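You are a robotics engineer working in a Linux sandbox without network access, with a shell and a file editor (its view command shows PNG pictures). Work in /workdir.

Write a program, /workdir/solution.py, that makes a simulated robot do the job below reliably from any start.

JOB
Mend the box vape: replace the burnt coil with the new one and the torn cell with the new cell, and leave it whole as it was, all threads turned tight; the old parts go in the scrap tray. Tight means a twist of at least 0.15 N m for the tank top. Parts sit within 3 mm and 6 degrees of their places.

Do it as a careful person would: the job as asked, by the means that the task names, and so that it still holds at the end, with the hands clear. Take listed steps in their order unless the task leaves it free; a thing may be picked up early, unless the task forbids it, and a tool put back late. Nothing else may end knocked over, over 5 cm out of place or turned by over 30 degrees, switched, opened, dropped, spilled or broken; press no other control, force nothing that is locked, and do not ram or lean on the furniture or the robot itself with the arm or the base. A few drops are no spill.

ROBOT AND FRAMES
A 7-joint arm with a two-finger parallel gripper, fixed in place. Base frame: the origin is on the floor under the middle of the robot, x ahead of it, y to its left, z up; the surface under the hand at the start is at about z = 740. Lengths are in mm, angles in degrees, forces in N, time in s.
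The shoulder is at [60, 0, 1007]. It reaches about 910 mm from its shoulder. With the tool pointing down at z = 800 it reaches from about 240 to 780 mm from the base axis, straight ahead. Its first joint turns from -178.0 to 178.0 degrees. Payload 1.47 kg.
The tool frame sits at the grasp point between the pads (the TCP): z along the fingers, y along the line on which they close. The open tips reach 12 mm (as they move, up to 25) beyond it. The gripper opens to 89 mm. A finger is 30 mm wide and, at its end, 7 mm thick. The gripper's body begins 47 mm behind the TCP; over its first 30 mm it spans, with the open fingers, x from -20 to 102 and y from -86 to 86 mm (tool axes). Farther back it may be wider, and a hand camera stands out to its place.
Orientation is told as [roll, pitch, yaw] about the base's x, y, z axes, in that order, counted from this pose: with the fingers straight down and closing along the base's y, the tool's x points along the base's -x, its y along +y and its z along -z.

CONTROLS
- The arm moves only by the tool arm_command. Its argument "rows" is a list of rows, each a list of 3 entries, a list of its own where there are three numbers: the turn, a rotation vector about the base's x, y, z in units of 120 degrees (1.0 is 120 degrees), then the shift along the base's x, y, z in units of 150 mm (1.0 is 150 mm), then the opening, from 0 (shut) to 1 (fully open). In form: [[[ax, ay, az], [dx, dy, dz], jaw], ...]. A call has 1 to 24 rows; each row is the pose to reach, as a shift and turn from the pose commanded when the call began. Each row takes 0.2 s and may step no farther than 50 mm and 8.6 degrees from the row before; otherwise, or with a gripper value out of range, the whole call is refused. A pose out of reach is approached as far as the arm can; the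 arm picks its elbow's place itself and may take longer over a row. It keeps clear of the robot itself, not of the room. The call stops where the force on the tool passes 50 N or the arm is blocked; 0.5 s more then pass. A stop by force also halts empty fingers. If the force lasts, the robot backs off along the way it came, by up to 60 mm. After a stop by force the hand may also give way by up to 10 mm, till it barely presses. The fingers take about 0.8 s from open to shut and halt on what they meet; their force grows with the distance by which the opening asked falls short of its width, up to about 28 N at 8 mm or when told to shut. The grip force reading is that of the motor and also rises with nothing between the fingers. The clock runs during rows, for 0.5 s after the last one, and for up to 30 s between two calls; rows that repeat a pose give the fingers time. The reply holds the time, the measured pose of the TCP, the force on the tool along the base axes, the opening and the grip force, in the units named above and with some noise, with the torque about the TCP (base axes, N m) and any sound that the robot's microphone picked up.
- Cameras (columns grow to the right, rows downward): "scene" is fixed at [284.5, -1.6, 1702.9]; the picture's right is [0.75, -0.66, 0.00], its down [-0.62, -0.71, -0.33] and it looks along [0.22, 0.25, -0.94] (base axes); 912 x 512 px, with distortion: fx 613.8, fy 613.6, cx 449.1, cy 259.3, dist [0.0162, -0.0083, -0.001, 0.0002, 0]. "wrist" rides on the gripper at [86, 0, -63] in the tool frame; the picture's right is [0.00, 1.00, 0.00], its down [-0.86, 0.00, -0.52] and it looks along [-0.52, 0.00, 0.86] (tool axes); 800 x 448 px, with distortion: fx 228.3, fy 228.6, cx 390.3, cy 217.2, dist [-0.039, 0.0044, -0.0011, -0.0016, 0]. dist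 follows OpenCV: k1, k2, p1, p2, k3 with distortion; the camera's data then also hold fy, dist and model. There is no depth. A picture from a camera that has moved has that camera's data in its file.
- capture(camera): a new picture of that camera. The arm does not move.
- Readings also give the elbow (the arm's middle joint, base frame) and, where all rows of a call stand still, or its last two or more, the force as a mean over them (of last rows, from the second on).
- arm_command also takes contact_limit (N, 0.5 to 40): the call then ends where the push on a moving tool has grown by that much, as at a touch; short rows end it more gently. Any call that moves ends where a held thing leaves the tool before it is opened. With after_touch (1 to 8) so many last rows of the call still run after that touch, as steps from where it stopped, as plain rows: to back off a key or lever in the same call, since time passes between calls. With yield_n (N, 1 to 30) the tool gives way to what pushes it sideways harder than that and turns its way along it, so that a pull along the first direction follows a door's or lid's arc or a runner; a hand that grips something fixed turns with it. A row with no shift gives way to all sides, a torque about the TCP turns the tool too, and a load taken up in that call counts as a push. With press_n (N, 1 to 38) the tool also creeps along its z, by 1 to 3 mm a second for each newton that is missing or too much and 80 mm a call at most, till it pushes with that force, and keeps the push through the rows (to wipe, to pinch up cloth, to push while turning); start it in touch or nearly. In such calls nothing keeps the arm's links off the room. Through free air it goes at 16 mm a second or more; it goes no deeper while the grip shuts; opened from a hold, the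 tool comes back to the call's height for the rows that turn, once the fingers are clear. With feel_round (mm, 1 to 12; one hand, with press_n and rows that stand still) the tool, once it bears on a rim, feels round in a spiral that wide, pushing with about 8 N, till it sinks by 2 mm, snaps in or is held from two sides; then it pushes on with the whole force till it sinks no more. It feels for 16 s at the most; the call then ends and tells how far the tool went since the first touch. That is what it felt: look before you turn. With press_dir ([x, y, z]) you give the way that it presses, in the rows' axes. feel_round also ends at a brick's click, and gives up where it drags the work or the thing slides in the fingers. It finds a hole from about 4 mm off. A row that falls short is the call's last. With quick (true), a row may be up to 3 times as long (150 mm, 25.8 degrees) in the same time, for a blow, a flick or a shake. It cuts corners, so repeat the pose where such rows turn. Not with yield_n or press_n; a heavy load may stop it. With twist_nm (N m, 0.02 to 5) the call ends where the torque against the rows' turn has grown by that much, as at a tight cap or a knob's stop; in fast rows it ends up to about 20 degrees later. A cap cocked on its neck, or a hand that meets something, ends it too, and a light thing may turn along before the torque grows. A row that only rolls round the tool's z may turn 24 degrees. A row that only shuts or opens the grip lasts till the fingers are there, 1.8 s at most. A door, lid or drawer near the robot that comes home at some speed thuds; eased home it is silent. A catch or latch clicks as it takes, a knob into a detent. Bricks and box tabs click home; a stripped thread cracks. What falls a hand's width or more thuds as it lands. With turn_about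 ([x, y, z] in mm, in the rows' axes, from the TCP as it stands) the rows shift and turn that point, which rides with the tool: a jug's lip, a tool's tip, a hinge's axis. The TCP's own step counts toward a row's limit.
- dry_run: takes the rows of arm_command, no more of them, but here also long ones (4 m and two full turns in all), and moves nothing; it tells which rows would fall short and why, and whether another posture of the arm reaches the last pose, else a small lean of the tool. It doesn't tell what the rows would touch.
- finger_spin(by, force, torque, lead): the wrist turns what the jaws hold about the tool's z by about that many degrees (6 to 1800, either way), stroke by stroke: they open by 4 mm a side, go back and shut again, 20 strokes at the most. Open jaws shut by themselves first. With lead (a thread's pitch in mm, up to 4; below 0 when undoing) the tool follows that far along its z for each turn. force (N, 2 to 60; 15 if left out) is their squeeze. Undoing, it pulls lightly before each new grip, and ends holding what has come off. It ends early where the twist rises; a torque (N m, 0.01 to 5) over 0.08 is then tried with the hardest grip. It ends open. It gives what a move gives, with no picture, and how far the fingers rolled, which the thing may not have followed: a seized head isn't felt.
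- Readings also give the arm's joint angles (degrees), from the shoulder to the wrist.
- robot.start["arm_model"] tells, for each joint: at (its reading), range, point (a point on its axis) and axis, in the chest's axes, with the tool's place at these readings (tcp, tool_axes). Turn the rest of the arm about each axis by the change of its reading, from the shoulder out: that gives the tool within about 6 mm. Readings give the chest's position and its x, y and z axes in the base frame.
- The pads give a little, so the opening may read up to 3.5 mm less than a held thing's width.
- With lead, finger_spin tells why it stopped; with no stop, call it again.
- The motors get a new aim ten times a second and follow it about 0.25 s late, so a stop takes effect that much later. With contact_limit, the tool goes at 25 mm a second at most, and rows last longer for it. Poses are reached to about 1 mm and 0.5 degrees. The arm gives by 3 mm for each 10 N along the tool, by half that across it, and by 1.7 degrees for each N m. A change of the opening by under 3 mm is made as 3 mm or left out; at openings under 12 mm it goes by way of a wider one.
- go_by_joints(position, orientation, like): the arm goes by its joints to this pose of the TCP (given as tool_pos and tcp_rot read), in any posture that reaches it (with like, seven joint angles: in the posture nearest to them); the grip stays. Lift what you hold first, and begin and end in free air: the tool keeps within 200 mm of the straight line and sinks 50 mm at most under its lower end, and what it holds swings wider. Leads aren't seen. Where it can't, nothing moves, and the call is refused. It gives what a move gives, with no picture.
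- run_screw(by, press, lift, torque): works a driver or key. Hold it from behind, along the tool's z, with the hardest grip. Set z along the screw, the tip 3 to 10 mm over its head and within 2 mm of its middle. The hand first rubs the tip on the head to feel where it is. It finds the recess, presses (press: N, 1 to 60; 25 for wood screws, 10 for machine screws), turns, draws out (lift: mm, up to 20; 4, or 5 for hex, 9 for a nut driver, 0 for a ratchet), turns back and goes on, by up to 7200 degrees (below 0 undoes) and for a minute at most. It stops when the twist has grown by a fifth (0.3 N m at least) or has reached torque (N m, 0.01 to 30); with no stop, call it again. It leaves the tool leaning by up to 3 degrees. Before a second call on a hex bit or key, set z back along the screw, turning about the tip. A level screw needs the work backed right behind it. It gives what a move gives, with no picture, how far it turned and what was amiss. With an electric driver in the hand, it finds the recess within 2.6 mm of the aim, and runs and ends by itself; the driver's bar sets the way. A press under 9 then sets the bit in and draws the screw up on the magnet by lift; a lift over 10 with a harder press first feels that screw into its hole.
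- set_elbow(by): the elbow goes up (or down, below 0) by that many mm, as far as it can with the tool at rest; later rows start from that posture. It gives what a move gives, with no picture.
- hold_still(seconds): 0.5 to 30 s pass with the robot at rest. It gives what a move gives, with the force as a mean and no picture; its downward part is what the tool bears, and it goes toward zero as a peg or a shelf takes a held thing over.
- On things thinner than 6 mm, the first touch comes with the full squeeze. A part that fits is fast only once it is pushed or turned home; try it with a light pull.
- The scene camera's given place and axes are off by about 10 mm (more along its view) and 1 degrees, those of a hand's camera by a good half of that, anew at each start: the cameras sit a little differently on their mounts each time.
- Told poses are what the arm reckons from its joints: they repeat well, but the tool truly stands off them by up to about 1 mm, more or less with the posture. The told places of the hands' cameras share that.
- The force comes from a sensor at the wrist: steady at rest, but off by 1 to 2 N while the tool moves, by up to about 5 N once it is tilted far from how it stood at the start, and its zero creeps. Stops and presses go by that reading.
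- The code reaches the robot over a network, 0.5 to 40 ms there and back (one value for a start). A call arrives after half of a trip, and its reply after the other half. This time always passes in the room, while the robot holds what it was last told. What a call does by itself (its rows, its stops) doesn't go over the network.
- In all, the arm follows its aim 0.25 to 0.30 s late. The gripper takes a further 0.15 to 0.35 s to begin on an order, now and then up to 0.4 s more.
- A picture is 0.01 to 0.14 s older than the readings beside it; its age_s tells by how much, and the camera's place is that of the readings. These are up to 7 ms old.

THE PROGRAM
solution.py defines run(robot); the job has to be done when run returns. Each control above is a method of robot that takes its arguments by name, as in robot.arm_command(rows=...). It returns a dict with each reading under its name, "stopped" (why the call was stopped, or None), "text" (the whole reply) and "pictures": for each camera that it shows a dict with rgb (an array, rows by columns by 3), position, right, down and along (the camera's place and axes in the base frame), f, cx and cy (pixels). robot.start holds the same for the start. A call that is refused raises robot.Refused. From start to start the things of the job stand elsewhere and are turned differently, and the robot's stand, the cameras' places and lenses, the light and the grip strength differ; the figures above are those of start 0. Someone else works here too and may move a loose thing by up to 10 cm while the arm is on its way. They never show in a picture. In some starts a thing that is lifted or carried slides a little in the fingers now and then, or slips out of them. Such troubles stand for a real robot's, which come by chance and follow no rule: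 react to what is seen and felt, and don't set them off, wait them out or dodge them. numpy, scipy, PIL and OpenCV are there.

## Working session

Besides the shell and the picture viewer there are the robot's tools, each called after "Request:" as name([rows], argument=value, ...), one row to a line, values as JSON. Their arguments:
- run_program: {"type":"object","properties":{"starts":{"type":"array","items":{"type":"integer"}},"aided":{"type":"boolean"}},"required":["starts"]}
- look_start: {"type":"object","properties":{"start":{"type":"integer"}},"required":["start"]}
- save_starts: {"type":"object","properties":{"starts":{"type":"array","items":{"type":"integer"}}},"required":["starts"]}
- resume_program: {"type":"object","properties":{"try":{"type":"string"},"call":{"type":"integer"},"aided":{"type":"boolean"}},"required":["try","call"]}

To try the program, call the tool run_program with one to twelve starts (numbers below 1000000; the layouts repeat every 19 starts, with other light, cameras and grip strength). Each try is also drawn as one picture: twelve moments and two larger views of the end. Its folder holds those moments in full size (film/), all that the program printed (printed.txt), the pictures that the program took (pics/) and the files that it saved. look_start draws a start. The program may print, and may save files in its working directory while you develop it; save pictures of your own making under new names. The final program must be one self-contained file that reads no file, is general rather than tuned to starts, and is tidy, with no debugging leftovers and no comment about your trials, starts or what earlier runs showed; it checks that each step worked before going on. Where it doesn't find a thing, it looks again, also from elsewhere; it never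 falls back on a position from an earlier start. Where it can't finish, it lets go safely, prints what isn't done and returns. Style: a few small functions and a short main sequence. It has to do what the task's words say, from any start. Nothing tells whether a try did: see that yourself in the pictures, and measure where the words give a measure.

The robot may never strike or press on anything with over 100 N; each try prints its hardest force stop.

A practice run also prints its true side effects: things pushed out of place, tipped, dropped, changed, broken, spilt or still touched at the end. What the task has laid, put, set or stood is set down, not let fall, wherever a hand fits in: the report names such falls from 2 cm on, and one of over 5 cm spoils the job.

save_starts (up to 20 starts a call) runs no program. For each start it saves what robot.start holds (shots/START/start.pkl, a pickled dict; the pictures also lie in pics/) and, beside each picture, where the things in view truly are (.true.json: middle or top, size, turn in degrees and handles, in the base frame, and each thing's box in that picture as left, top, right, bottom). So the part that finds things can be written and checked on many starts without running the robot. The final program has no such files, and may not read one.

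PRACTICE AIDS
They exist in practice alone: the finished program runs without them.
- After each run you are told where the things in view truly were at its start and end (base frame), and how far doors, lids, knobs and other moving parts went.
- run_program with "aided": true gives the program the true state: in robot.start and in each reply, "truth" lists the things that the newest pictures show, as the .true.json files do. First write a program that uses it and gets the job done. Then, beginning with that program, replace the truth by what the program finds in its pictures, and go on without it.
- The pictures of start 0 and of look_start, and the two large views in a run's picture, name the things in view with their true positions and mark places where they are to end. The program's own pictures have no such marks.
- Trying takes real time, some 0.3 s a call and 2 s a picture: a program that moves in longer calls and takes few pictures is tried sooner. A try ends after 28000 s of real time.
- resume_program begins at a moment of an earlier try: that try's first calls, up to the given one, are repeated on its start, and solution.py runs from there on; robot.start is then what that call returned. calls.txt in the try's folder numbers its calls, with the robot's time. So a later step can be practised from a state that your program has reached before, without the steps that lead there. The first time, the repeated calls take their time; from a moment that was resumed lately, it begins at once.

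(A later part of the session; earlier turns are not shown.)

```bash
cd /workdir/dev; cat p1_vision.py
```

```text
"""Mend the box vape: a new coil and a new cell go in, the old ones go to the scrap tray.

Lengths are in mm, angles in degrees, forces in N and torques in N m, in the base frame.
"""
from collections import namedtuple
from contextlib import suppress
from itertools import product

import cv2
import numpy as np
from scipy import interpolate, ndimage, optimize
from scipy.spatial.transform import Rotation

TABLE = 740.0
UP = np.array([0.0, 0.0, 1.0])


class Trouble(Exception):
    """A step did not work."""


# ---------------------------------------------------------------------------- geometry

def heading(angle):
    angle = np.radians(angle)
    return np.stack([np.cos(angle), np.sin(angle), 0 * angle], -1)


def bearing(vector):
    return np.degrees(np.arctan2(vector[..., 1], vector[..., 0]))


def unit(vector):
    return vector / (np.linalg.norm(vector, axis=-1, keepdims=True) + 1e-9)


def at(place, z):
    return np.array([place[0], place[1], z], float)


def apart(a, b):
    """Distance seen from above."""
    return np.hypot(a[..., 0] - b[..., 0], a[..., 1] - b[..., 1])


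def about_z(angle):
    return Rotation.from_euler("z", angle, degrees=True).as_matrix()


def mean_of(values, counted):
    return (values * counted).sum(-1) / counted.sum(-1).clip(1)


def block(*spans, step):
    """Points that fill a box, given its span along each axis."""
    axes = [np.linspace(low, high, int(np.ceil((high - low) / step)) + 1) for low, high in spans]
    return np.stack(np.meshgrid(*axes, indexing="ij"), -1).reshape(-1, len(spans))


def climb(score, start, spread, samples=48, rounds=10):
    """The parameters near start with the best score, by a search that narrows round by round."""
    random = np.random.default_rng(0)
    best, spread = np.array(start, float), np.diag(spread)
    for _ in range(rounds):
        steps = random.normal(size=(samples // 2, len(best)))
        steps = np.vstack([steps, -steps])
        good = steps[np.argsort(-score(best + steps @ spread.T))[:samples // 6]]
        best = best + spread @ good.mean(0)
        spread = spread @ np.linalg.cholesky(0.7 * good.T @ good / len(good) + 0.15 * np.eye(len(best)))
    return best


# ---------------------------------------------------------------------------- pictures

# Lightness, red-green and yellow-blue as logarithms relative to the table, and the spread of each.
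PAINTS = {
    "table": ((-0.2, 0.0, 0.0), (0.7, 0.05, 0.045)),
    "shade": ((-0.3, 0.0, -0.01), (0.6, 0.08, 0.07)),
    "clear": ((-0.2, -0.01, 0.0), (0.4, 0.06, 0.06)),
    "white": ((0.35, 0.04, 0.09), (0.45, 0.07, 0.06)),
    "steel": ((-0.6, -0.02, -0.02), (0.8, 0.12, 0.12)),
    "chrome": ((-0.2, 0.0, 0.0), (0.8, 0.1, 0.13)),
    "dark": ((-1.85, 0.0, -0.04), (0.65, 0.12, 0.14)),
    "black": ((-2.1, 0.0, 0.0), (0.6, 0.17, 0.17)),
    "gloss": ((-1.3, 0.0, 0.0), (0.9, 0.15, 0.15)),
    "hollow": ((-2.7, 0.0, 0.0), (0.35, 0.25, 0.25)),
    "burnt": ((-1.9, 0.45, 0.7), (0.5, 0.35, 0.7)),
    "red": ((-1.1, 0.65, 0.3), (0.7, 0.35, 0.3)),
    "pale red": ((-0.7, 0.32, 0.15), (0.6, 0.17, 0.2)),
    "pink": ((-0.55, 0.78, 0.4), (0.6, 0.25, 0.4)),
    "pale pink": ((0.0, 0.38, 0.1), (0.5, 0.18, 0.25)),
    "pale green": ((-0.2, -0.35, 0.2), (0.6, 0.18, 0.2)),
    "green": ((-0.8, -0.8, 0.42), (0.6, 0.3, 0.25)),
    "blue": ((-0.7, -0.7, -0.95), (0.7, 0.35, 0.4)),
    "yellow": ((-0.2, 0.3, 1.45), (0.7, 0.2, 0.45)),
    "glare": ((0.2, 0.2, 0.95), (0.5, 0.12, 0.3)),
    "wood": ((-0.35, 0.4, 0.65), (0.6, 0.15, 0.2)),
}
BACKGROUND = ("shade", "yellow", "glare", "wood", "blue")


def blur(image, sigma):
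    return cv2.GaussianBlur(image, (0, 0), sigma)


def likeness(tone, paint):
    """How much like a paint, or each like its own, the tones are, from 0 to 1."""
    middle, spread = np.float32([PAINTS[name] for name in np.atleast_1d(paint)]).swapaxes(0, 1)
    return np.exp(-0.5 * (((tone - middle) / spread) ** 2).sum(-1))


def look_up(image, pixels, outside=0):
    pixels = np.float32(pixels)
    count = pixels.size // 2
    rows = np.resize(pixels, (count // 1000 + 1, 1000, 2))
    values = cv2.remap(image, rows, None, cv2.INTER_LINEAR, borderValue=(outside,) * 3)
    return values.reshape(-1, *image.shape[2:])[:count].reshape(pixels.shape[:-1] + image.shape[2:])


class View:
    """A picture, with its edges, its tones and where it shows bare table."""

    def __init__(self, picture, mount=np.zeros(6)):
        self.lens = np.array([[picture["f"], 0, picture["cx"]], [0, picture["fy"], picture["cy"]], [0, 0, 1]])
        self.told_place = np.array(picture["position"], float)
        self.told_axes = np.array([picture["right"], picture["down"], picture["along"]], float)
        self.remount(mount)
        rgb = np.float32(cv2.undistort(picture["rgb"], self.lens, np.array(picture["dist"])))

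        down, right = np.gradient(blur(rgb, 0.7), axis=(0, 1))
        across, along, both = (right ** 2).sum(2), (down ** 2).sum(2), (right * down).sum(2)
        strongest = cv2.dilate(across + along, np.ones((3, 3))) + 4 * np.median(across + along) + 1
        self.edges = np.dstack([along - across, -2 * both]) / np.float32(strongest)[..., None]
        self.soft_edges = 2 * blur(self.edges, 2)

        tone = np.log(rgb + 8) @ np.float32([[1 / 3, 1, 0.5], [1 / 3, -1, 0.5], [1 / 3, 0, -1]])
        light, smooth = tone[..., 0], blur(tone, 1.5)
        contrast = blur(np.abs(blur(light, 0.8) - blur(light, 2.5)), 1.5)
        calm, self.glints = contrast < 0.012, np.minimum(contrast / 0.1, 1) ** 2
        greys = smooth[calm & (light > 3.8) & (np.abs(smooth[..., 1:]).max(2) < 0.35)]
        table = np.median(greys[greys[:, 2] <= np.percentile(greys[:, 2], 55)], 0)
        self.tone = tone - table
        self.background = np.max([likeness(self.tone, paint) for paint in BACKGROUND], 0)
        self.bare = np.float32(calm & (likeness(smooth - table, "table") > 0.4))

    def remount(self, mount):
        """Correct the camera's told pose by a shift and a turn in its own axes."""
        self.place = self.told_place + mount[:3] @ self.told_axes
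        self.axes = Rotation.from_rotvec(mount[3:], degrees=True).as_matrix().T @ self.told_axes

    def pixels(self, points):
        rays = np.float32(points - self.place) @ np.float32(self.lens @ self.axes).T
        return rays[..., :2] / np.maximum(rays[..., 2:], 1)

    def frames(self, points):
        return (abs(2 * self.pixels(points) / self.bare.shape[::-1] - 1) < 0.97).all(-1)

    def shows(self, points, paint):
        pixels = self.pixels(points)
        glints = np.where(paint == "chrome", look_up(self.glints, pixels), 1)
        return likeness(look_up(self.tone, pixels, outside=9), paint) * glints

    def shows_table(self, points):
        return look_up(self.bare, self.pixels(points)) > 0.5

    def follows(self, points, tangents, soft=False):
        """How well the picture's edges run along the tangents, from -1 to 1."""
        pixels = self.pixels(points)
        u, v = np.moveaxis(self.pixels(points + tangents) - pixels, -1, 0)
        edges = look_up(self.soft_edges if soft else self.edges, pixels)
        return (edges[..., 0] * (u * u - v * v) + edges[..., 1] * 2 * u * v) / (u * u + v * v + 1e-6)


# ---------------------------------------------------------------------------- the parts

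def circle(radius, z, count):
    """Points on a level circle, each with its tangent."""
    angles = np.arange(count) * 360 / count
    return np.stack([radius * heading(angles) + z * UP, heading(angles + 90)], 1)


class Part:
    """A turned part. Heights count from its foot.

    profile, marks and stripes are (height, radius) of its corners, of the rings that show on it and of
    where lines run along it; paints are (height, radius, paint); slopes are those of its axis at rest.
    bite is where the fingertips hold it. In the vape it stands at station along the stand, with its
    foot at seat; it is free once lifted by depth, and on a rim it stands more than slack too high.
    From close by, it matches the views with a score over sure.
    """

    def __init__(self, name, profile, marks, paints, sure, bite, station, seat, depth, slack, slopes=(90, -90, 0), stripes=()):
        self.name, self.sure, self.bite, self.slopes = name, sure, bite, slopes
        self.station, self.seat, self.depth, self.slack = station, seat, depth, slack
        self.heights, self.radii = np.array(profile, float).T
        self.height, self.radius = self.heights[-1], self.radii.max()
        lines = [circle(r, h - self.height / 2, 24) * [[1], [0]] + [0 * UP, UP] for h, r in stripes]
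        self.edges = np.concatenate([*lines, self.wires(marks + profile, 0)])
        self.halo = self.wires(profile, 4)[::2, 0]
        self.spots = np.vstack([circle(r, h - self.height / 2, 12)[:, 0] for h, r, _ in paints])
        self.paints = np.repeat([paint for _, _, paint in paints], 12)
        marked = np.arange(len(self.edges)) < len(self.edges) - len(self.wires(profile, 0))
        self.edges_seen = np.where(marked, *(self.in_sight(self.edges[:, 0], -0.4, start) for start in (2, -70)))
        self.halo_seen = self.in_sight(self.halo, 3, -70)
        self.spots_seen = self.in_sight(self.spots, 0.5, 1.5)

    def wires(self, rings, gap):
        """Points with tangents on the rings and the two flanks, a gap off the part. It is seen from +x."""
        middle, stretch = self.height / 2, 1 + 2 * gap / self.height
        edges = [circle(r + gap, (h - middle) * stretch, int(6 + 1.5 * r)) for h, r in rings]
        for h in np.arange(1, self.height, 2.5):
            radius = np.interp(h, self.heights, self.radii) + gap
            edges += [[[(0, side * radius, h - middle), UP]] for side in (-1, 1)]
        return np.concatenate(edges)

    def in_sight(self, points, gap, start):
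        """From each elevation in steps of 10: whose line of sight, from start on, stays a gap off the part."""
        sights = heading(np.arange(-90, 91, 10))[:, [0, 2, 1]]
        x, y, z = np.moveaxis(points[:, None] + sights[:, None, None] * np.arange(start, 70)[:, None], -1, 0)
        radii = np.interp(z + self.height / 2, self.heights, self.radii)
        return ~((np.hypot(x, y) < radii + gap) & (abs(z) < self.height / 2 + gap)).any(-1)

    def below(self, slope):
        """How far the part reaches below its middle."""
        slope = np.radians(slope)[..., None]
        return (self.radii * abs(np.cos(slope)) - (self.heights - self.height / 2) * np.sin(slope)).max(-1)

    def outline(self, pose):
        """Points along the part's axis, 4 mm apart."""
        return pose[:3] + block((-self.height / 2, self.height / 2), step=4) * axis_of(pose)

    def evidence(self, view, poses, soft):
        """How well one view shows the part's edges, its paints, and background all round it, at each pose."""
        sights, axes = unit(view.place - poses[:, :3]), axis_of(poses)
        sides = unit(np.cross(axes, sights))
        middles, frames = poses[:, None, :3], np.stack([np.cross(sides, axes), sides, axes], 1)
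        row = np.round(np.degrees(np.arcsin((sights * axes).sum(1))) / 10).astype(int) + 9
        some = slice(None, None, 3 if soft else 1)
        edges = view.follows(middles + self.edges[some, 0] @ frames, self.edges[some, 1] @ frames, soft)
        halo = look_up(view.background, view.pixels(middles + self.halo[some] @ frames))
        spots = view.shows(middles + self.spots[some] @ frames, self.paints[some])
        spots, seen = (each.reshape(len(poses), len(self.spots) // 12, -1) for each in (spots, self.spots_seen[row, some]))
        paints = np.exp(mean_of(np.log(mean_of(spots, seen) + 0.02), seen.any(2)))
        return mean_of(edges, self.edges_seen[row, some]).clip(0), paints, mean_of(halo, self.halo_seen[row, some])

    def match(self, views, poses, soft=False):
        """How well the views show the part at each pose (x, y, z of its middle, heading, slope)."""
        edges, paints, halo = np.swapaxes([self.evidence(view, poses, soft) for view in views], 0, 1)
        scores = np.sqrt(edges) * paints * halo
        # Some views have the part hidden, so only the better ones count.
        counted = np.maximum(np.ceil(0.6 * sum(view.frames(poses[:, :3]) for view in views)), min(len(views), 2))
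        return (np.sort(scores, 0)[::-1] * (np.arange(len(views))[:, None] < counted)).sum(0) / counted


def axis_of(pose):
    """The direction from a part's foot to its top."""
    slope = np.radians(pose[..., 4:])
    return heading(pose[..., 3]) * np.cos(slope) + UP * np.sin(slope)


COIL = dict(profile=[(0, 6.3), (22, 6.5), (24, 4)], marks=[(24, 4)], bite=10.5, station=-18, seat=825, depth=8, slack=2.5,
            slopes=(90, 0))
CELL = dict(profile=[(0, 9), (65, 9)], marks=[(65, 6.8), (65, 3.7)], sure=0.17,
            bite=51.5, station=18, seat=771, depth=49, slack=6)
OLD_COIL = Part("burnt coil", paints=[(0, 3, "burnt"), (8, 6.5, "burnt"), (18, 6.5, "burnt"), (24, 3, "burnt")],
                sure=0.22, **COIL)
NEW_COIL = Part("new coil", paints=[(0, 3, "steel"), (3, 6.5, "pale red"), (13.5, 6.5, "white"), (16.5, 6.5, "white"),
                                    (24, 2, "white")], sure=0.17, **COIL)
OLD_CELL, NEW_CELL = (Part(name, paints=[(0, 4, wrap), (5, 9, wrap), (25, 9, wrap), (42, 9, wrap), (65, 8, "pale " + wrap),
                                         (65, 5.3, "white")], **CELL)
                      for name, wrap in (("torn cell", "pink"), ("new cell", "green")))
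TOP = Part("tank top", [(0, 9.3), (16.5, 9.3), (20.5, 4), (24.5, 4), (25, 11.5), (27, 15), (37.5, 15), (39.5, 13), (40, 7.7),
                        (53.5, 6.4)], [(16.5, 9.3), (40, 7.7)],
           [(4, 9.3, "chrome"), (13, 9.3, "chrome"), (32, 15, "chrome"), (38.5, 14, "chrome"), (44, 7.3, "dark"), (50, 6.7, "dark")],
           sure=0.2, bite=28, station=-18, seat=835.5, depth=25, slack=9, slopes=(90, 0, 12),
           stripes=[(5, 9.3), (12, 9.3), (31, 15), (35, 15)])
GLASS = Part("tank glass", [(0, 15), (30, 15)], [(0, 12), (30, 12), (30, 15)],
             [(0, 4, "clear"), (8, 15, "clear"), (22, 15, "clear"), (30, 4, "clear"), (30, 10, "clear")],
             sure=0.4, bite=9, station=-18, seat=830, depth=19, slack=1.6, slopes=(90, 0))
CAP = Part("cell cap", [(0, 13), (7, 13), (7.5, 14), (18.5, 14), (21, 12.2)], [(0, 10)],
           [(0, 6, "hollow"), (4, 13, "black"), (15, 14, "black"), (21, 8, "gloss")],
           sure=0.3, bite=4, station=18, seat=821, depth=15, slack=5)


def refine(views, part, pose, leaning=False):
    """The pose near the given one and on the same floor that fits the views best, and its score."""
    def resting(poses):
        poses[..., 2] = floor + part.below(poses[..., 4])
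        return poses

    floor = pose[2] - part.below(pose[4])
    spread = np.array([4, 4, 0, 30, 25] if leaning else [2.5, 2.5, 0, 0 if abs(pose[4]) == 90 else 12, 0])
    for soft, scale in ((True, 1), (False, 0.3)):
        pose = resting(climb(lambda poses: part.match(views, resting(poses), soft), pose, spread * scale))
    return pose, part.match(views, pose[None])[0]


def refine_either_way(views, part, pose):
    """Like refine, but turns the part end for end where that fits clearly better."""
    found = refine(views, part, pose)
    if -pose[4] not in part.slopes:
        return found
    turned = refine(views, part, pose * [1, 1, 1, 1, -1] + [0, 0, 0, 180, 0])
    return turned if turned[1] > 1.1 * found[1] else found


def search(views, part, places):
    """The best pose of the part, standing, upside down or lying, at any of the places, and its score."""
    if not len(places):
        return None, 0
    rests = [(angle, slope) for slope in part.slopes for angle in range(0, 360, 360 if abs(slope) == 90 else 30)]
    poses = np.array([np.hstack([places + UP * part.below(slope), np.tile([angle, slope], (len(places), 1))])
                      for angle, slope in rests])
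    scores = np.array([part.match(views, row, soft=True) for row in poses])
    found = []
    for _ in range(8):
        pose = poses[np.unravel_index(scores.argmax(), scores.shape)]
        found.append(refine(views, part, pose))
        scores[(axis_of(poses) @ axis_of(pose) > 0.8) & (apart(poses, pose) < 20) & (abs(poses[..., 2] - pose[2]) < 3)] = -1
    return max(found, key=lambda result: result[1])


# ---------------------------------------------------------------------------- the vape in its stand

STAND_BOXES = [(46.1, 27.1, TABLE, 768.8), (67.9, 12, TABLE, 743.2), (35.7, 14.9, 768.8, 818.7)]
VAPE_ROUNDS = [(18, 13.9, 820, 838.4), (18, 12.2, 838, 841.3), (-18, 15.1, 820, 869.9), (-18, 7.9, 868, 872.5),
               (-18, 6.3, 872, 886.6), (-18, 2.8, 885, 886.6)]


def vape_edges(eye):
    """The edges of the stand and the whole vape that can be seen from a point, in the stand's axes."""
    edges = [circle(r, top, int(6 + 1.7 * r)) + [[x, 0, 0], [0, 0, 0]] for x, r, _, top in VAPE_ROUNDS]
    for length, width, z in [(a, b, top) for a, b, _, top in STAND_BOXES] + [(*STAND_BOXES[0][:2], TABLE)]:
        for side in (-1, 1):
            edges += [[[(x, side * width, z), (1, 0, 0)] for x in np.arange(3 - length, length - 2, 3.5)],
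                      [[(side * length, y, z), (0, 1, 0)] for y in np.arange(3 - width, width - 2, 3.5)]]
    edges = np.concatenate(edges)
    x, y, z = (edges[:, :1] + unit(eye - edges[:, :1]) * np.arange(1.5, 150, 1.5)[:, None]).T
    solids = [((abs(x) < a - 0.3) & (abs(y) < b - 0.3), low, top) for a, b, low, top in STAND_BOXES]
    solids += [(np.hypot(x - middle, y) < r - 0.3, low, top) for middle, r, low, top in VAPE_ROUNDS]
    return edges[~np.any([inside & (z > low) & (z < top - 0.3) for inside, low, top in solids], axis=(0, 1))]


def sight_stand(view, around, reach):
    """Roughly where one view shows the blue stand on bare table, or None."""
    size = int(reach / 2) + 1
    grid = block((-reach, reach), (-reach, reach), (765, 765), step=4).reshape(size, size, 3) + at(around, 0)
    blue, bare = view.shows(grid, "blue") > 0.3, view.shows_table(grid)
    amount = np.minimum(cv2.blur(np.float32(blue), (25, 25)), 0.2)
    score = amount * cv2.blur(np.float32(bare), (45, 45)) * (abs(apart(grid, 0 * UP) - 560) < 280)
    if score.max() < 0.02:
        return None
    return grid[blue & (apart(grid, grid.reshape(-1, 3)[score.argmax()]) < 90)].mean(0)


def fit_vape(views, around):
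    """The vape's x, y and heading (tank to cell), the camera's mount, and the score of that fit."""
    grid = block((-100, 100), (-100, 100), (0, 0), step=2) + at(around, 0)
    blue = grid[sum(view.shows(grid + 755 * UP, "blue") > 0.1 for view in views) >= 2]
    if len(blue) < 50:
        return None, None, 0
    middle = blue.mean(0)
    along = np.linalg.svd(blue - middle, full_matrices=False)[2][0]
    red = sum(view.shows(grid + 810 * UP, "red") for view in views) * (apart(grid, middle) < 45)
    angle = bearing(-along * np.sign(red @ (grid - middle) @ along))
    wires = [vape_edges((view.place - middle) @ about_z(angle)) for view in views]
    start, spread = np.r_[middle[:2], angle, np.zeros(6)], np.array([4, 4, 3, 5, 5, 5, 0.5, 0.5, 0.5])

    def score(steps, soft):
        fit, total = start + steps * spread, 0
        for view, edges in zip(views, wires):
            view.remount(fit[3:])
            edges = edges @ about_z(fit[2]).T
            total += view.follows(edges[:, 0] + at(fit, 0), edges[:, 1], soft).mean()
        return total / len(views) - 5e-4 * (steps[3:] ** 2).sum()

    steps = climb(lambda tries: np.array([score(each, True) for each in tries]), np.zeros(9), np.ones(9), 240, 15)
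    for soft in (True, False):
        steps = optimize.fmin_bfgs(lambda each: -score(each, soft), steps, maxiter=60, disp=False, fprime=lambda each: np.array(
            [score(each - step, soft) - score(each + step, soft) for step in 0.03 * np.eye(9)]) / 0.06)
    fit = start + steps * spread
    return fit[:3], fit[3:], score(steps, False)


# ---------------------------------------------------------------------------- the map

SQUARE = 4  # edge of a square of the map
TRAY_FLOOR = 4  # over the table


def within(mask):
    """How far each square lies inside the mask."""
    return ndimage.distance_transform_edt(mask) * SQUARE


def largest(mask):
    labels, _ = ndimage.label(mask)
    return (labels == np.bincount(labels[mask], minlength=1).argmax()) & mask


class Map:
    """The table round a place, seen from above: where it is bare, the tray, and how high things stand."""

    def __init__(self, middle):
        self.grid = block((-500, 500), (-500, 500), (TABLE, TABLE), step=SQUARE).reshape(251, 251, 3) + at(middle, 0)
        self.heights, self.wide = np.zeros((251, 251)), np.zeros((251, 251), bool)
        self.seen_from, self.layers = np.full((251, 251), np.inf), np.zeros((4, 251, 251), bool)

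    def update(self, views, centre):
        """Take over what views from round a centre show, unless it is far off and was seen from closer."""
        def table(height):
            return np.any([view.shows_table(self.grid + height * UP) for view in views], 0)

        def share(height, *paints):
            return np.mean([np.any([view.shows(self.grid + height * UP, paint) > 0.15 for paint in paints], 0)
                            for view in views], 0)

        distance = apart(self.grid, centre)
        fresh = distance < np.maximum(self.seen_from, 200)
        self.seen_from[fresh] = distance[fresh]
        self.layers[:, fresh] = np.array([
            table(0), (share(TRAY_FLOOR, "yellow") > 0) & (share(20, "yellow") > 0) & ~table(20),
            share(5, "wood", "blue") >= 0.5, table(40) | (share(40, "yellow", "wood") > 0)])[:, fresh]
        bare, yellow, low, short = self.layers
        self.bare, yellow = largest(bare), largest(yellow & ~bare)
        self.tray, self.tray_floor = ndimage.binary_fill_holes(yellow), within(yellow) > 8
        low = self.tray | low
        self.plates = cv2.blur(np.float32(low), (11, 11))
        # What is wide and of no known colour may be a leaning leaflet.
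        inside = within(~self.bare & ~low)
        self.wide = within(inside < 30) < 34
        self.heights = np.where(within(short | self.bare) < 9, 70, 30).clip(1.4 * inside, 270)
        self.heights[self.bare | self.tray_floor] = 0

    def places(self, squares):
        """Where a part may rest on these squares: on the table, or on the tray or a plate."""
        return np.vstack([self.grid[squares & (self.plates < 0.7)], self.grid[squares & (self.plates > 0.2)] + TRAY_FLOOR * UP])

    def squares(self, points):
        """The row and the column under each point."""
        index = np.clip(np.round((points[..., :2] - self.grid[0, 0, :2]) / SQUARE).astype(int), 0, 250)
        return index[..., 0], index[..., 1]

    def covered(self, points, radius):
        """The squares within a radius of any of the points."""
        return np.any([apart(self.grid, point) < radius for point in points], 0)
```

```bash
cd /workdir/dev; sed -n 1,330p p2_job.py
```

```text
# ---------------------------------------------------------------------------- the arm
# A stance is the TCP's x, y, z and the hand's roll, tilt (which raises the camera) and yaw.

RISE = np.array([0, 0, 1.0, 0, 0, 0])
SPIN = np.array([0, 0, 0, 0, 0, 1.0])
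SHOULDER = np.array([60, 0, 1007])
WIDE_OPEN = 88.8
PLAY = 14  # how much wider than a part the fingers open
HIGH = 1060
TIP = 25  # how far the fingertips reach beyond the TCP
LEAN = -19  # the tilt at which a lying part is taken; a quarter turn from there stands it up

Load = namedtuple("Load", "part middle axis")  # a held part, in the tool's axes


class Slip(Trouble):
    """The held part has left the fingers."""


class OutOfReach(Trouble):
    """The arm fell short of where it was sent."""


def tool_axes(stance):
    return Rotation.from_euler("xyz", stance[..., 3:], degrees=True).as_matrix() * [-1, 1, -1]


def wound(yaw, place):
    """The yaw as the wrist counts it: its range is a full turn from the bearing of the place on."""
    return bearing(place) + (yaw - bearing(place)) % 360


def in_reach(stances):
    along = tool_axes(stances)[..., 2]
    wrist = stances[:, :3] - 247 * along - SHOULDER
    stretch = np.hypot((wrist * along).sum(1), np.linalg.norm(np.cross(wrist, along), axis=1) - 76)
    twist = abs(stances[:, 5] - bearing(stances) - 180)
    # Tilted far, the hand has to point sideways, or the wrist would come down on the table.
    return (stretch > 250) & (stretch < 635) & np.where(stances[:, 4] > 40, abs(twist - 78) < 25, twist < 156)


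class Arm:
    """The arm, its latest readings and what it holds."""

    def __init__(self, robot):
        self.robot, self.state = robot, robot.start
        self.opening, self.load = WIDE_OPEN, None

    @property
    def stance(self):
        place, (roll, tilt, yaw) = self.reading("tool_pos"), self.state["tcp_rot"]
        return np.r_[place, roll, tilt, wound(yaw, place)]

    def reading(self, name):
        return np.array(self.state[name], float)

    def heard(self, sound):
        return any(line.startswith("heard") and sound in line for line in self.state["text"].splitlines())

    def go(self, *way, mm=20, deg=7.5, rest=0, **options):
        """Move through the stances at so many mm and degrees a row; tells whether a stop ended the move."""
        start = self.stance
        way = np.array([start, *way])
        steps = np.linalg.norm(np.diff(way, axis=0).reshape(-1, 2, 3), axis=2)
        marks = np.r_[0, np.cumsum((steps / [mm, deg]).max(1) + 1e-6)]
        way = interpolate.interp1d(marks, way, axis=0)(np.linspace(0, marks[-1], int(marks[-1]) + 2)[1:])
        for batch in np.array_split(way, np.ceil(len(way) / min(22, 170 // deg))):
            turns = Rotation.from_matrix(tool_axes(batch) @ tool_axes(start).T).as_rotvec(degrees=True)
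            rows = [[list(turn / 120), list(shift / 150), self.opening / WIDE_OPEN]
                    for turn, shift in zip(turns, batch[:, :3] - start[:3])]
            self.state = self.robot.arm_command(rows=rows + rows[-1:] * rest, **options)
            start, stopped = batch[-1], self.state["stopped"]
            if self.load and (self.state["grip_width"] < 5 or "left the tool" in (stopped or "")):
                self.load = None
                raise Slip("a part slipped from the fingers")
            if stopped and not options:
                raise Trouble("the arm was stopped on its way")
            if stopped:
                return True
            if "out of reach" in self.state["text"]:
                raise OutOfReach("the arm did not get where it was sent")
        return False

    def swing_to(self, place, twist):
        """Go high over a place by the joints, into the arm's plain posture."""
        side = bearing(place)
        with suppress(OutOfReach):
            self.shift(RISE * max(HIGH - self.stance[2], 0))
        self.state = self.robot.go_by_joints(position=list(at(place, HIGH)), orientation=[0, 0, side + twist],
                                             like=[side, 10, 0, 100, 0, 70, 180 - twist])

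    def contorted(self):
        joints = self.reading("joint angles")
        return abs(joints[2]) > 75 or joints[5] < 0

    def shift(self, by, **options):
        return self.go(self.stance + by, **options)

    def touch(self, height):
        """Go down gently to a height; tells whether something was met."""
        return self.shift(RISE * (height - self.stance[2]), mm=2.5, contact_limit=2.5)

    def grip(self, opening):
        self.opening, self.load = opening, None
        self.shift(0, rest=1)

    def open_round(self, part):
        self.grip(2 * part.radius + PLAY)

    def release(self):
        self.grip(self.state["grip_width"] + PLAY)

    def seize(self, part, pose):
        """Shut the fingers on a part, by its flanks or its ends; tells whether they hold it."""
        opening, axes = self.opening, tool_axes(self.stance)
        self.grip(0)
        if abs(self.state["grip_width"] + PLAY - opening) > 2.5:
            self.grip(opening)
            return False
        axis = axis_of(pose) @ axes
        axis[1] *= abs(axis[1]) > 0.7
        self.load = Load(part, (pose[:3] - self.stance[:3]) @ axes * [1, 0, 1], unit(axis))
        return True

    def outline(self, stances):
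        """Points of the hand and its load at each stance."""
        half = (self.state["grip_width"] if self.load else self.opening) / 2
        points = [block((-15, 15), (-half - 7, half + 7), (13, TIP), step=8),
                  block((-15, 15), (-half - 15, half + 15), (-15, 13), step=14),
                  block((-20, 20), (-half - 45, half + 45), (-47, -15), step=16),
                  block((-22, 22), (-68, 68), (-80, -47), step=17),
                  block((68, 104), (-20, 20), (-80, -47), step=20),  # the camera
                  block((-58, 104), (-25, 25), (-130, -80), step=18),
                  block((-50, 50), (-68, 68), (-280, -80), step=25)]
        if self.load:
            part, middle, axis = self.load
            side = unit(np.cross(axis, [1, 1, 1]))
            points += [middle + part.edges[:, 0] @ [np.cross(side, axis), side, axis]]
        return stances[:, None, :3] + np.vstack(points) @ tool_axes(stances).transpose(0, 2, 1)


def grasps(part, pose, by_ends):
    """Stances for taking hold of a loose part, and the cost of each in further handling."""
    floor = pose[2] - part.below(pose[4])
    if abs(pose[4]) == 90:
        best, tip = (0 if pose[4] > 0 else LEAN), at(pose, floor + part.bite)
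        yaws = [(bearing(pose) + twist, 0) for twist in range(30, 331, 10)]
    elif by_ends:
        best, tip, yaws = 0, at(pose, floor), [(pose[3] + 90, 170), (pose[3] - 90, 170)]
    else:
        best = LEAN + np.clip(pose[4], 0, 30)
        tip = at(pose[:3] + axis_of(pose) * max(16 - part.height / 2, part.height / 20), floor)
        yaws = [(pose[3] + 180, 0), (pose[3], 150)]
    stances, costs = [], []
    tilts = [(best, 0), (0, 150), (15, 160), (-15, 160), (30, 170), (-28, 180), (39, 220)]
    for (tilt, extra), (yaw, cost), aside in product(tilts, yaws, (0, -9, 9)):
        stance = np.r_[tip, 0, tilt, wound(yaw, tip)]
        across, _, along = tool_axes(stance).T
        lift = max(floor + 1.2 + 15 * abs(across[2]) - tip[2] - aside * across[2], 0)  # to stay off the floor
        if tip[2] + lift < pose[2] + part.below(-pose[4]) - 5:
            stances.append(stance + np.r_[aside * across - TIP * along + lift * UP, 0, 0, 0])
            costs.append(max(cost, extra, 170 * (aside != 0)) + extra / 10 + 6 * abs(aside))
    return np.array(stances), np.array(costs)


def righting_tilt(load):
    """The tilt at which the held part stands upright, or else comes closest to that by quarter turns."""
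    upright = np.degrees(np.arctan2(load.axis[0], -load.axis[2]))
    tilts = (upright + np.array([0, -90, 90, 180]) + 180) % 360 - 180
    return tilts[np.argmax((tilts > -32) & (tilts < 76))]


# ---------------------------------------------------------------------------- the job

LOOK_HEIGHT = 930
MARGIN = 12  # kept under the hand and its load on the way
OUT_OF_REACH = 1e6  # as a cost
PITCH = 0.75  # of the tank top's thread, which takes three turns
STROKE = 300
TIGHT = 0.28
PROBES = [np.r_[0.65 * np.sqrt(turn) * heading(137.5 * turn), 0, 0, 0] for turn in range(25)]  # a spiral


class Job:
    """What is known of the vape and the table, and the steps of the work."""

    def __init__(self, robot):
        self.robot, self.arm = robot, Arm(robot)
        self.mount, self.vape, self.map, self.views = np.zeros(6), None, None, []
        self.fitted = {TOP: -3 * PITCH, GLASS: 0, OLD_COIL: 0, CAP: -1, OLD_CELL: 0}  # how far over its seat each is
        self.last_seen, self.blocked = {}, []

    # ---- looking

    def look(self, camera="wrist"):
        return View(self.robot.capture(camera=camera)["pictures"][camera], self.mount * (camera == "wrist"))

    def look_round(self, near):
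        """Take views from all sides of a place, or as close to it as the hand may go; returns their centre."""
        allowed = self.map.grid[~self.map.wide & (abs(apart(self.map.grid, 0 * UP) - 545) < 140)]
        centre = allowed[apart(allowed, near).argmin()]
        turns = list(zip(bearing(centre) + np.arange(36, 360, 72), (25, -25, 0, 25, -25)))
        self.views = []
        for yaw, aside in turns[::1 if self.arm.stance[5] < turns[2][0] else -1]:
            stance = np.r_[at(centre + aside * heading(yaw + 90), LOOK_HEIGHT), 0, 0, yaw]
            self.travel(self.raised(stance[None])[0])
            if not self.arm.load and self.arm.opening != WIDE_OPEN:
                self.arm.grip(WIDE_OPEN)
            self.views.append(self.look())
        return centre

    def survey(self, near):
        centre = self.look_round(near)
        self.map.update(self.views, centre)

    def locate(self):
        """Find the vape, and by it how the hand's camera sits on its mount."""
        guesses = [sight_stand(self.look("scene"), 0 * UP, 840), *(560 * heading(np.array([0, 35, -35, 70, -70])))]
        for guess in (guess for guess in guesses if guess is not None):
            self.arm.swing_to(0.9 * guess, 50)
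            stand = sight_stand(self.look(), guess, 260)
            if stand is not None:
                self.map = Map(stand)
                centre = self.look_round(stand)
                vape, mount, score = fit_vape(self.views, stand)
                if score > 0.35:
                    self.vape, self.mount = vape, mount
                    return self.map.update(self.views, centre)
        raise Trouble("the vape was not found")

    def find(self, part):
        """The pose of a loose part. Looks where it was last seen, then all round the vape."""
        checked = self.stand(0)
        for other in self.last_seen.keys() - {part}:
            checked |= self.map.covered(other.outline(self.last_seen[other]), other.radius)
        ring = at(self.vape, 0) + 230 * heading(self.vape[2] + np.array([180, 240, 300, 0, 120, 60]))
        for centre in [self.last_seen.get(part, self.vape), *ring]:
            for _ in range(3):
                self.survey(centre)
                filled = ~(self.map.bare | self.map.tray_floor | self.map.wide)
                close = self.map.covered([centre], 16) | filled & self.map.covered([centre], 50)
                pose, score = search(self.views, part, self.map.places(close & ~checked))
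                if part in self.last_seen and part.sure / 2 < score < part.sure:  # it may have fallen against something
                    pose, score = refine(self.views, part, pose, leaning=True)
                    score *= 1.2
                if score > part.sure:
                    self.last_seen[part] = pose
                    return pose
                checked |= self.map.covered([centre], 35)
                centre, score = search(self.views, part, self.map.places(filled & self.map.covered([centre], 350) & ~checked))
                if score < part.sure / 2:
                    break
        raise Trouble(f"the {part.name} was not found")

    # ---- getting about

    def stand(self, box):
        """The squares that one of the stand's boxes covers."""
        local = abs((self.map.grid - at(self.vape, 0)) @ about_z(self.vape[2]))
        return (local[..., :2] < np.add(STAND_BOXES[box][:2], 3)).all(-1)

    def vape_heights(self):
        """The heights of the stand and of the vape as it now is."""
        heights = 30 * self.stand(0) + 63 * self.stand(2)
        for part in self.fitted:
            under = self.map.covered([self.over(part, 0)], 18)
            heights[under] = np.maximum(heights[under], part.seat + part.height - TABLE)
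        return heights

    def heights(self, without=None):
        """The map's heights, with the vape and the parts that were set down."""
        heights = self.map.heights.copy()
        for part, pose in self.last_seen.items():
            under = self.map.covered(part.outline(pose), part.radius + (9 if part is without else 2))
            heights[under] = 0 if part is without else np.maximum(heights[under], 2 * part.below(pose[4]) + TRAY_FLOOR)
        return heights if self.vape is None else np.where(self.stand(0), self.vape_heights(), heights)

    def room(self, points, heights):
        """How far each set of points stays to the side of all that is higher; below 0 where it meets that."""
        gaps = np.dstack([within(heights <= level) - within(heights > level) for level in range(0, 300, 6)])
        levels = np.clip((points[..., 2] - TABLE) // 6 - 1, 0, 49).astype(int)
        return gaps[(*self.map.squares(points), levels)].min(1)

    def raised(self, stances):
        """The stances, lifted over the things, whose flanks count as steep slopes.

        An empty hand also stays over any part that is not on the map.
        """
        ground = cv2.dilate(self.heights().clip(TRAY_FLOOR if self.arm.load else 65), np.ones((3, 3)))
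        for _ in range(15):
            ground = np.maximum(ground, cv2.dilate(ground, np.ones((3, 3))) - 4 * SQUARE)
        points = self.arm.outline(stances)
        lack = (TABLE + MARGIN + ground[self.map.squares(points)] - points[..., 2]).max(1)
        return stances + RISE * np.maximum(lack, 0)[:, None]

    def travel(self, goal):
        """Go over whatever stands between and gently down to a stance; tells whether nothing was in the way."""
        for _ in range(3):
            corners = np.repeat([self.arm.stance, goal], 2, 0)
            corners[1:3, 4] = np.minimum(corners[1:3, 4], 20)  # the hand turns only while it is nearly upright
            way = self.raised(np.linspace(corners[:-1], corners[1:], 50, axis=1).reshape(-1, 6))
            way[:, 2] = ndimage.maximum_filter1d(way[:, 2], 5)
            with suppress(OutOfReach):
                for leg in (way[:1], way):
                    if abs(leg[-1] - self.arm.stance).max() > 1:
                        self.arm.go(*leg, rest=1)
                if not self.arm.contorted():
                    break
            self.arm.swing_to(500 * heading(bearing(self.arm.stance)), np.clip(goal[5] - bearing(goal), 40, 320))
        else:
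            raise Trouble("the arm did not get where it was sent")
        if self.arm.stance[2] > goal[2] + 1.5 and self.arm.touch(goal[2]):
            self.blocked.append(goal)
            return False
        return True

    def choose(self, stances, costs, without=None):
        """The least cost and its stance, counting reach, room, the way there and what was in the way before."""
        points = self.arm.outline(stances)
        costs = costs + 0.05 * abs(stances[:, 5] - self.arm.stance[5])
        costs += 14 * np.maximum(16 - self.room(points, self.heights(without)), 0)
        costs += 80 * np.maximum(-self.room(points, self.vape_heights()), 0)
        costs += OUT_OF_REACH * ~(in_reach(stances) & in_reach(stances + 50 * RISE))
        for blocked in self.blocked:
            costs += 300 * (apart(stances, blocked) < 7) * (abs(stances - blocked)[:, 4:] < [10, 25]).all(1)
        return costs.min(), stances[costs.argmin()]

    def over(self, part, height):
```

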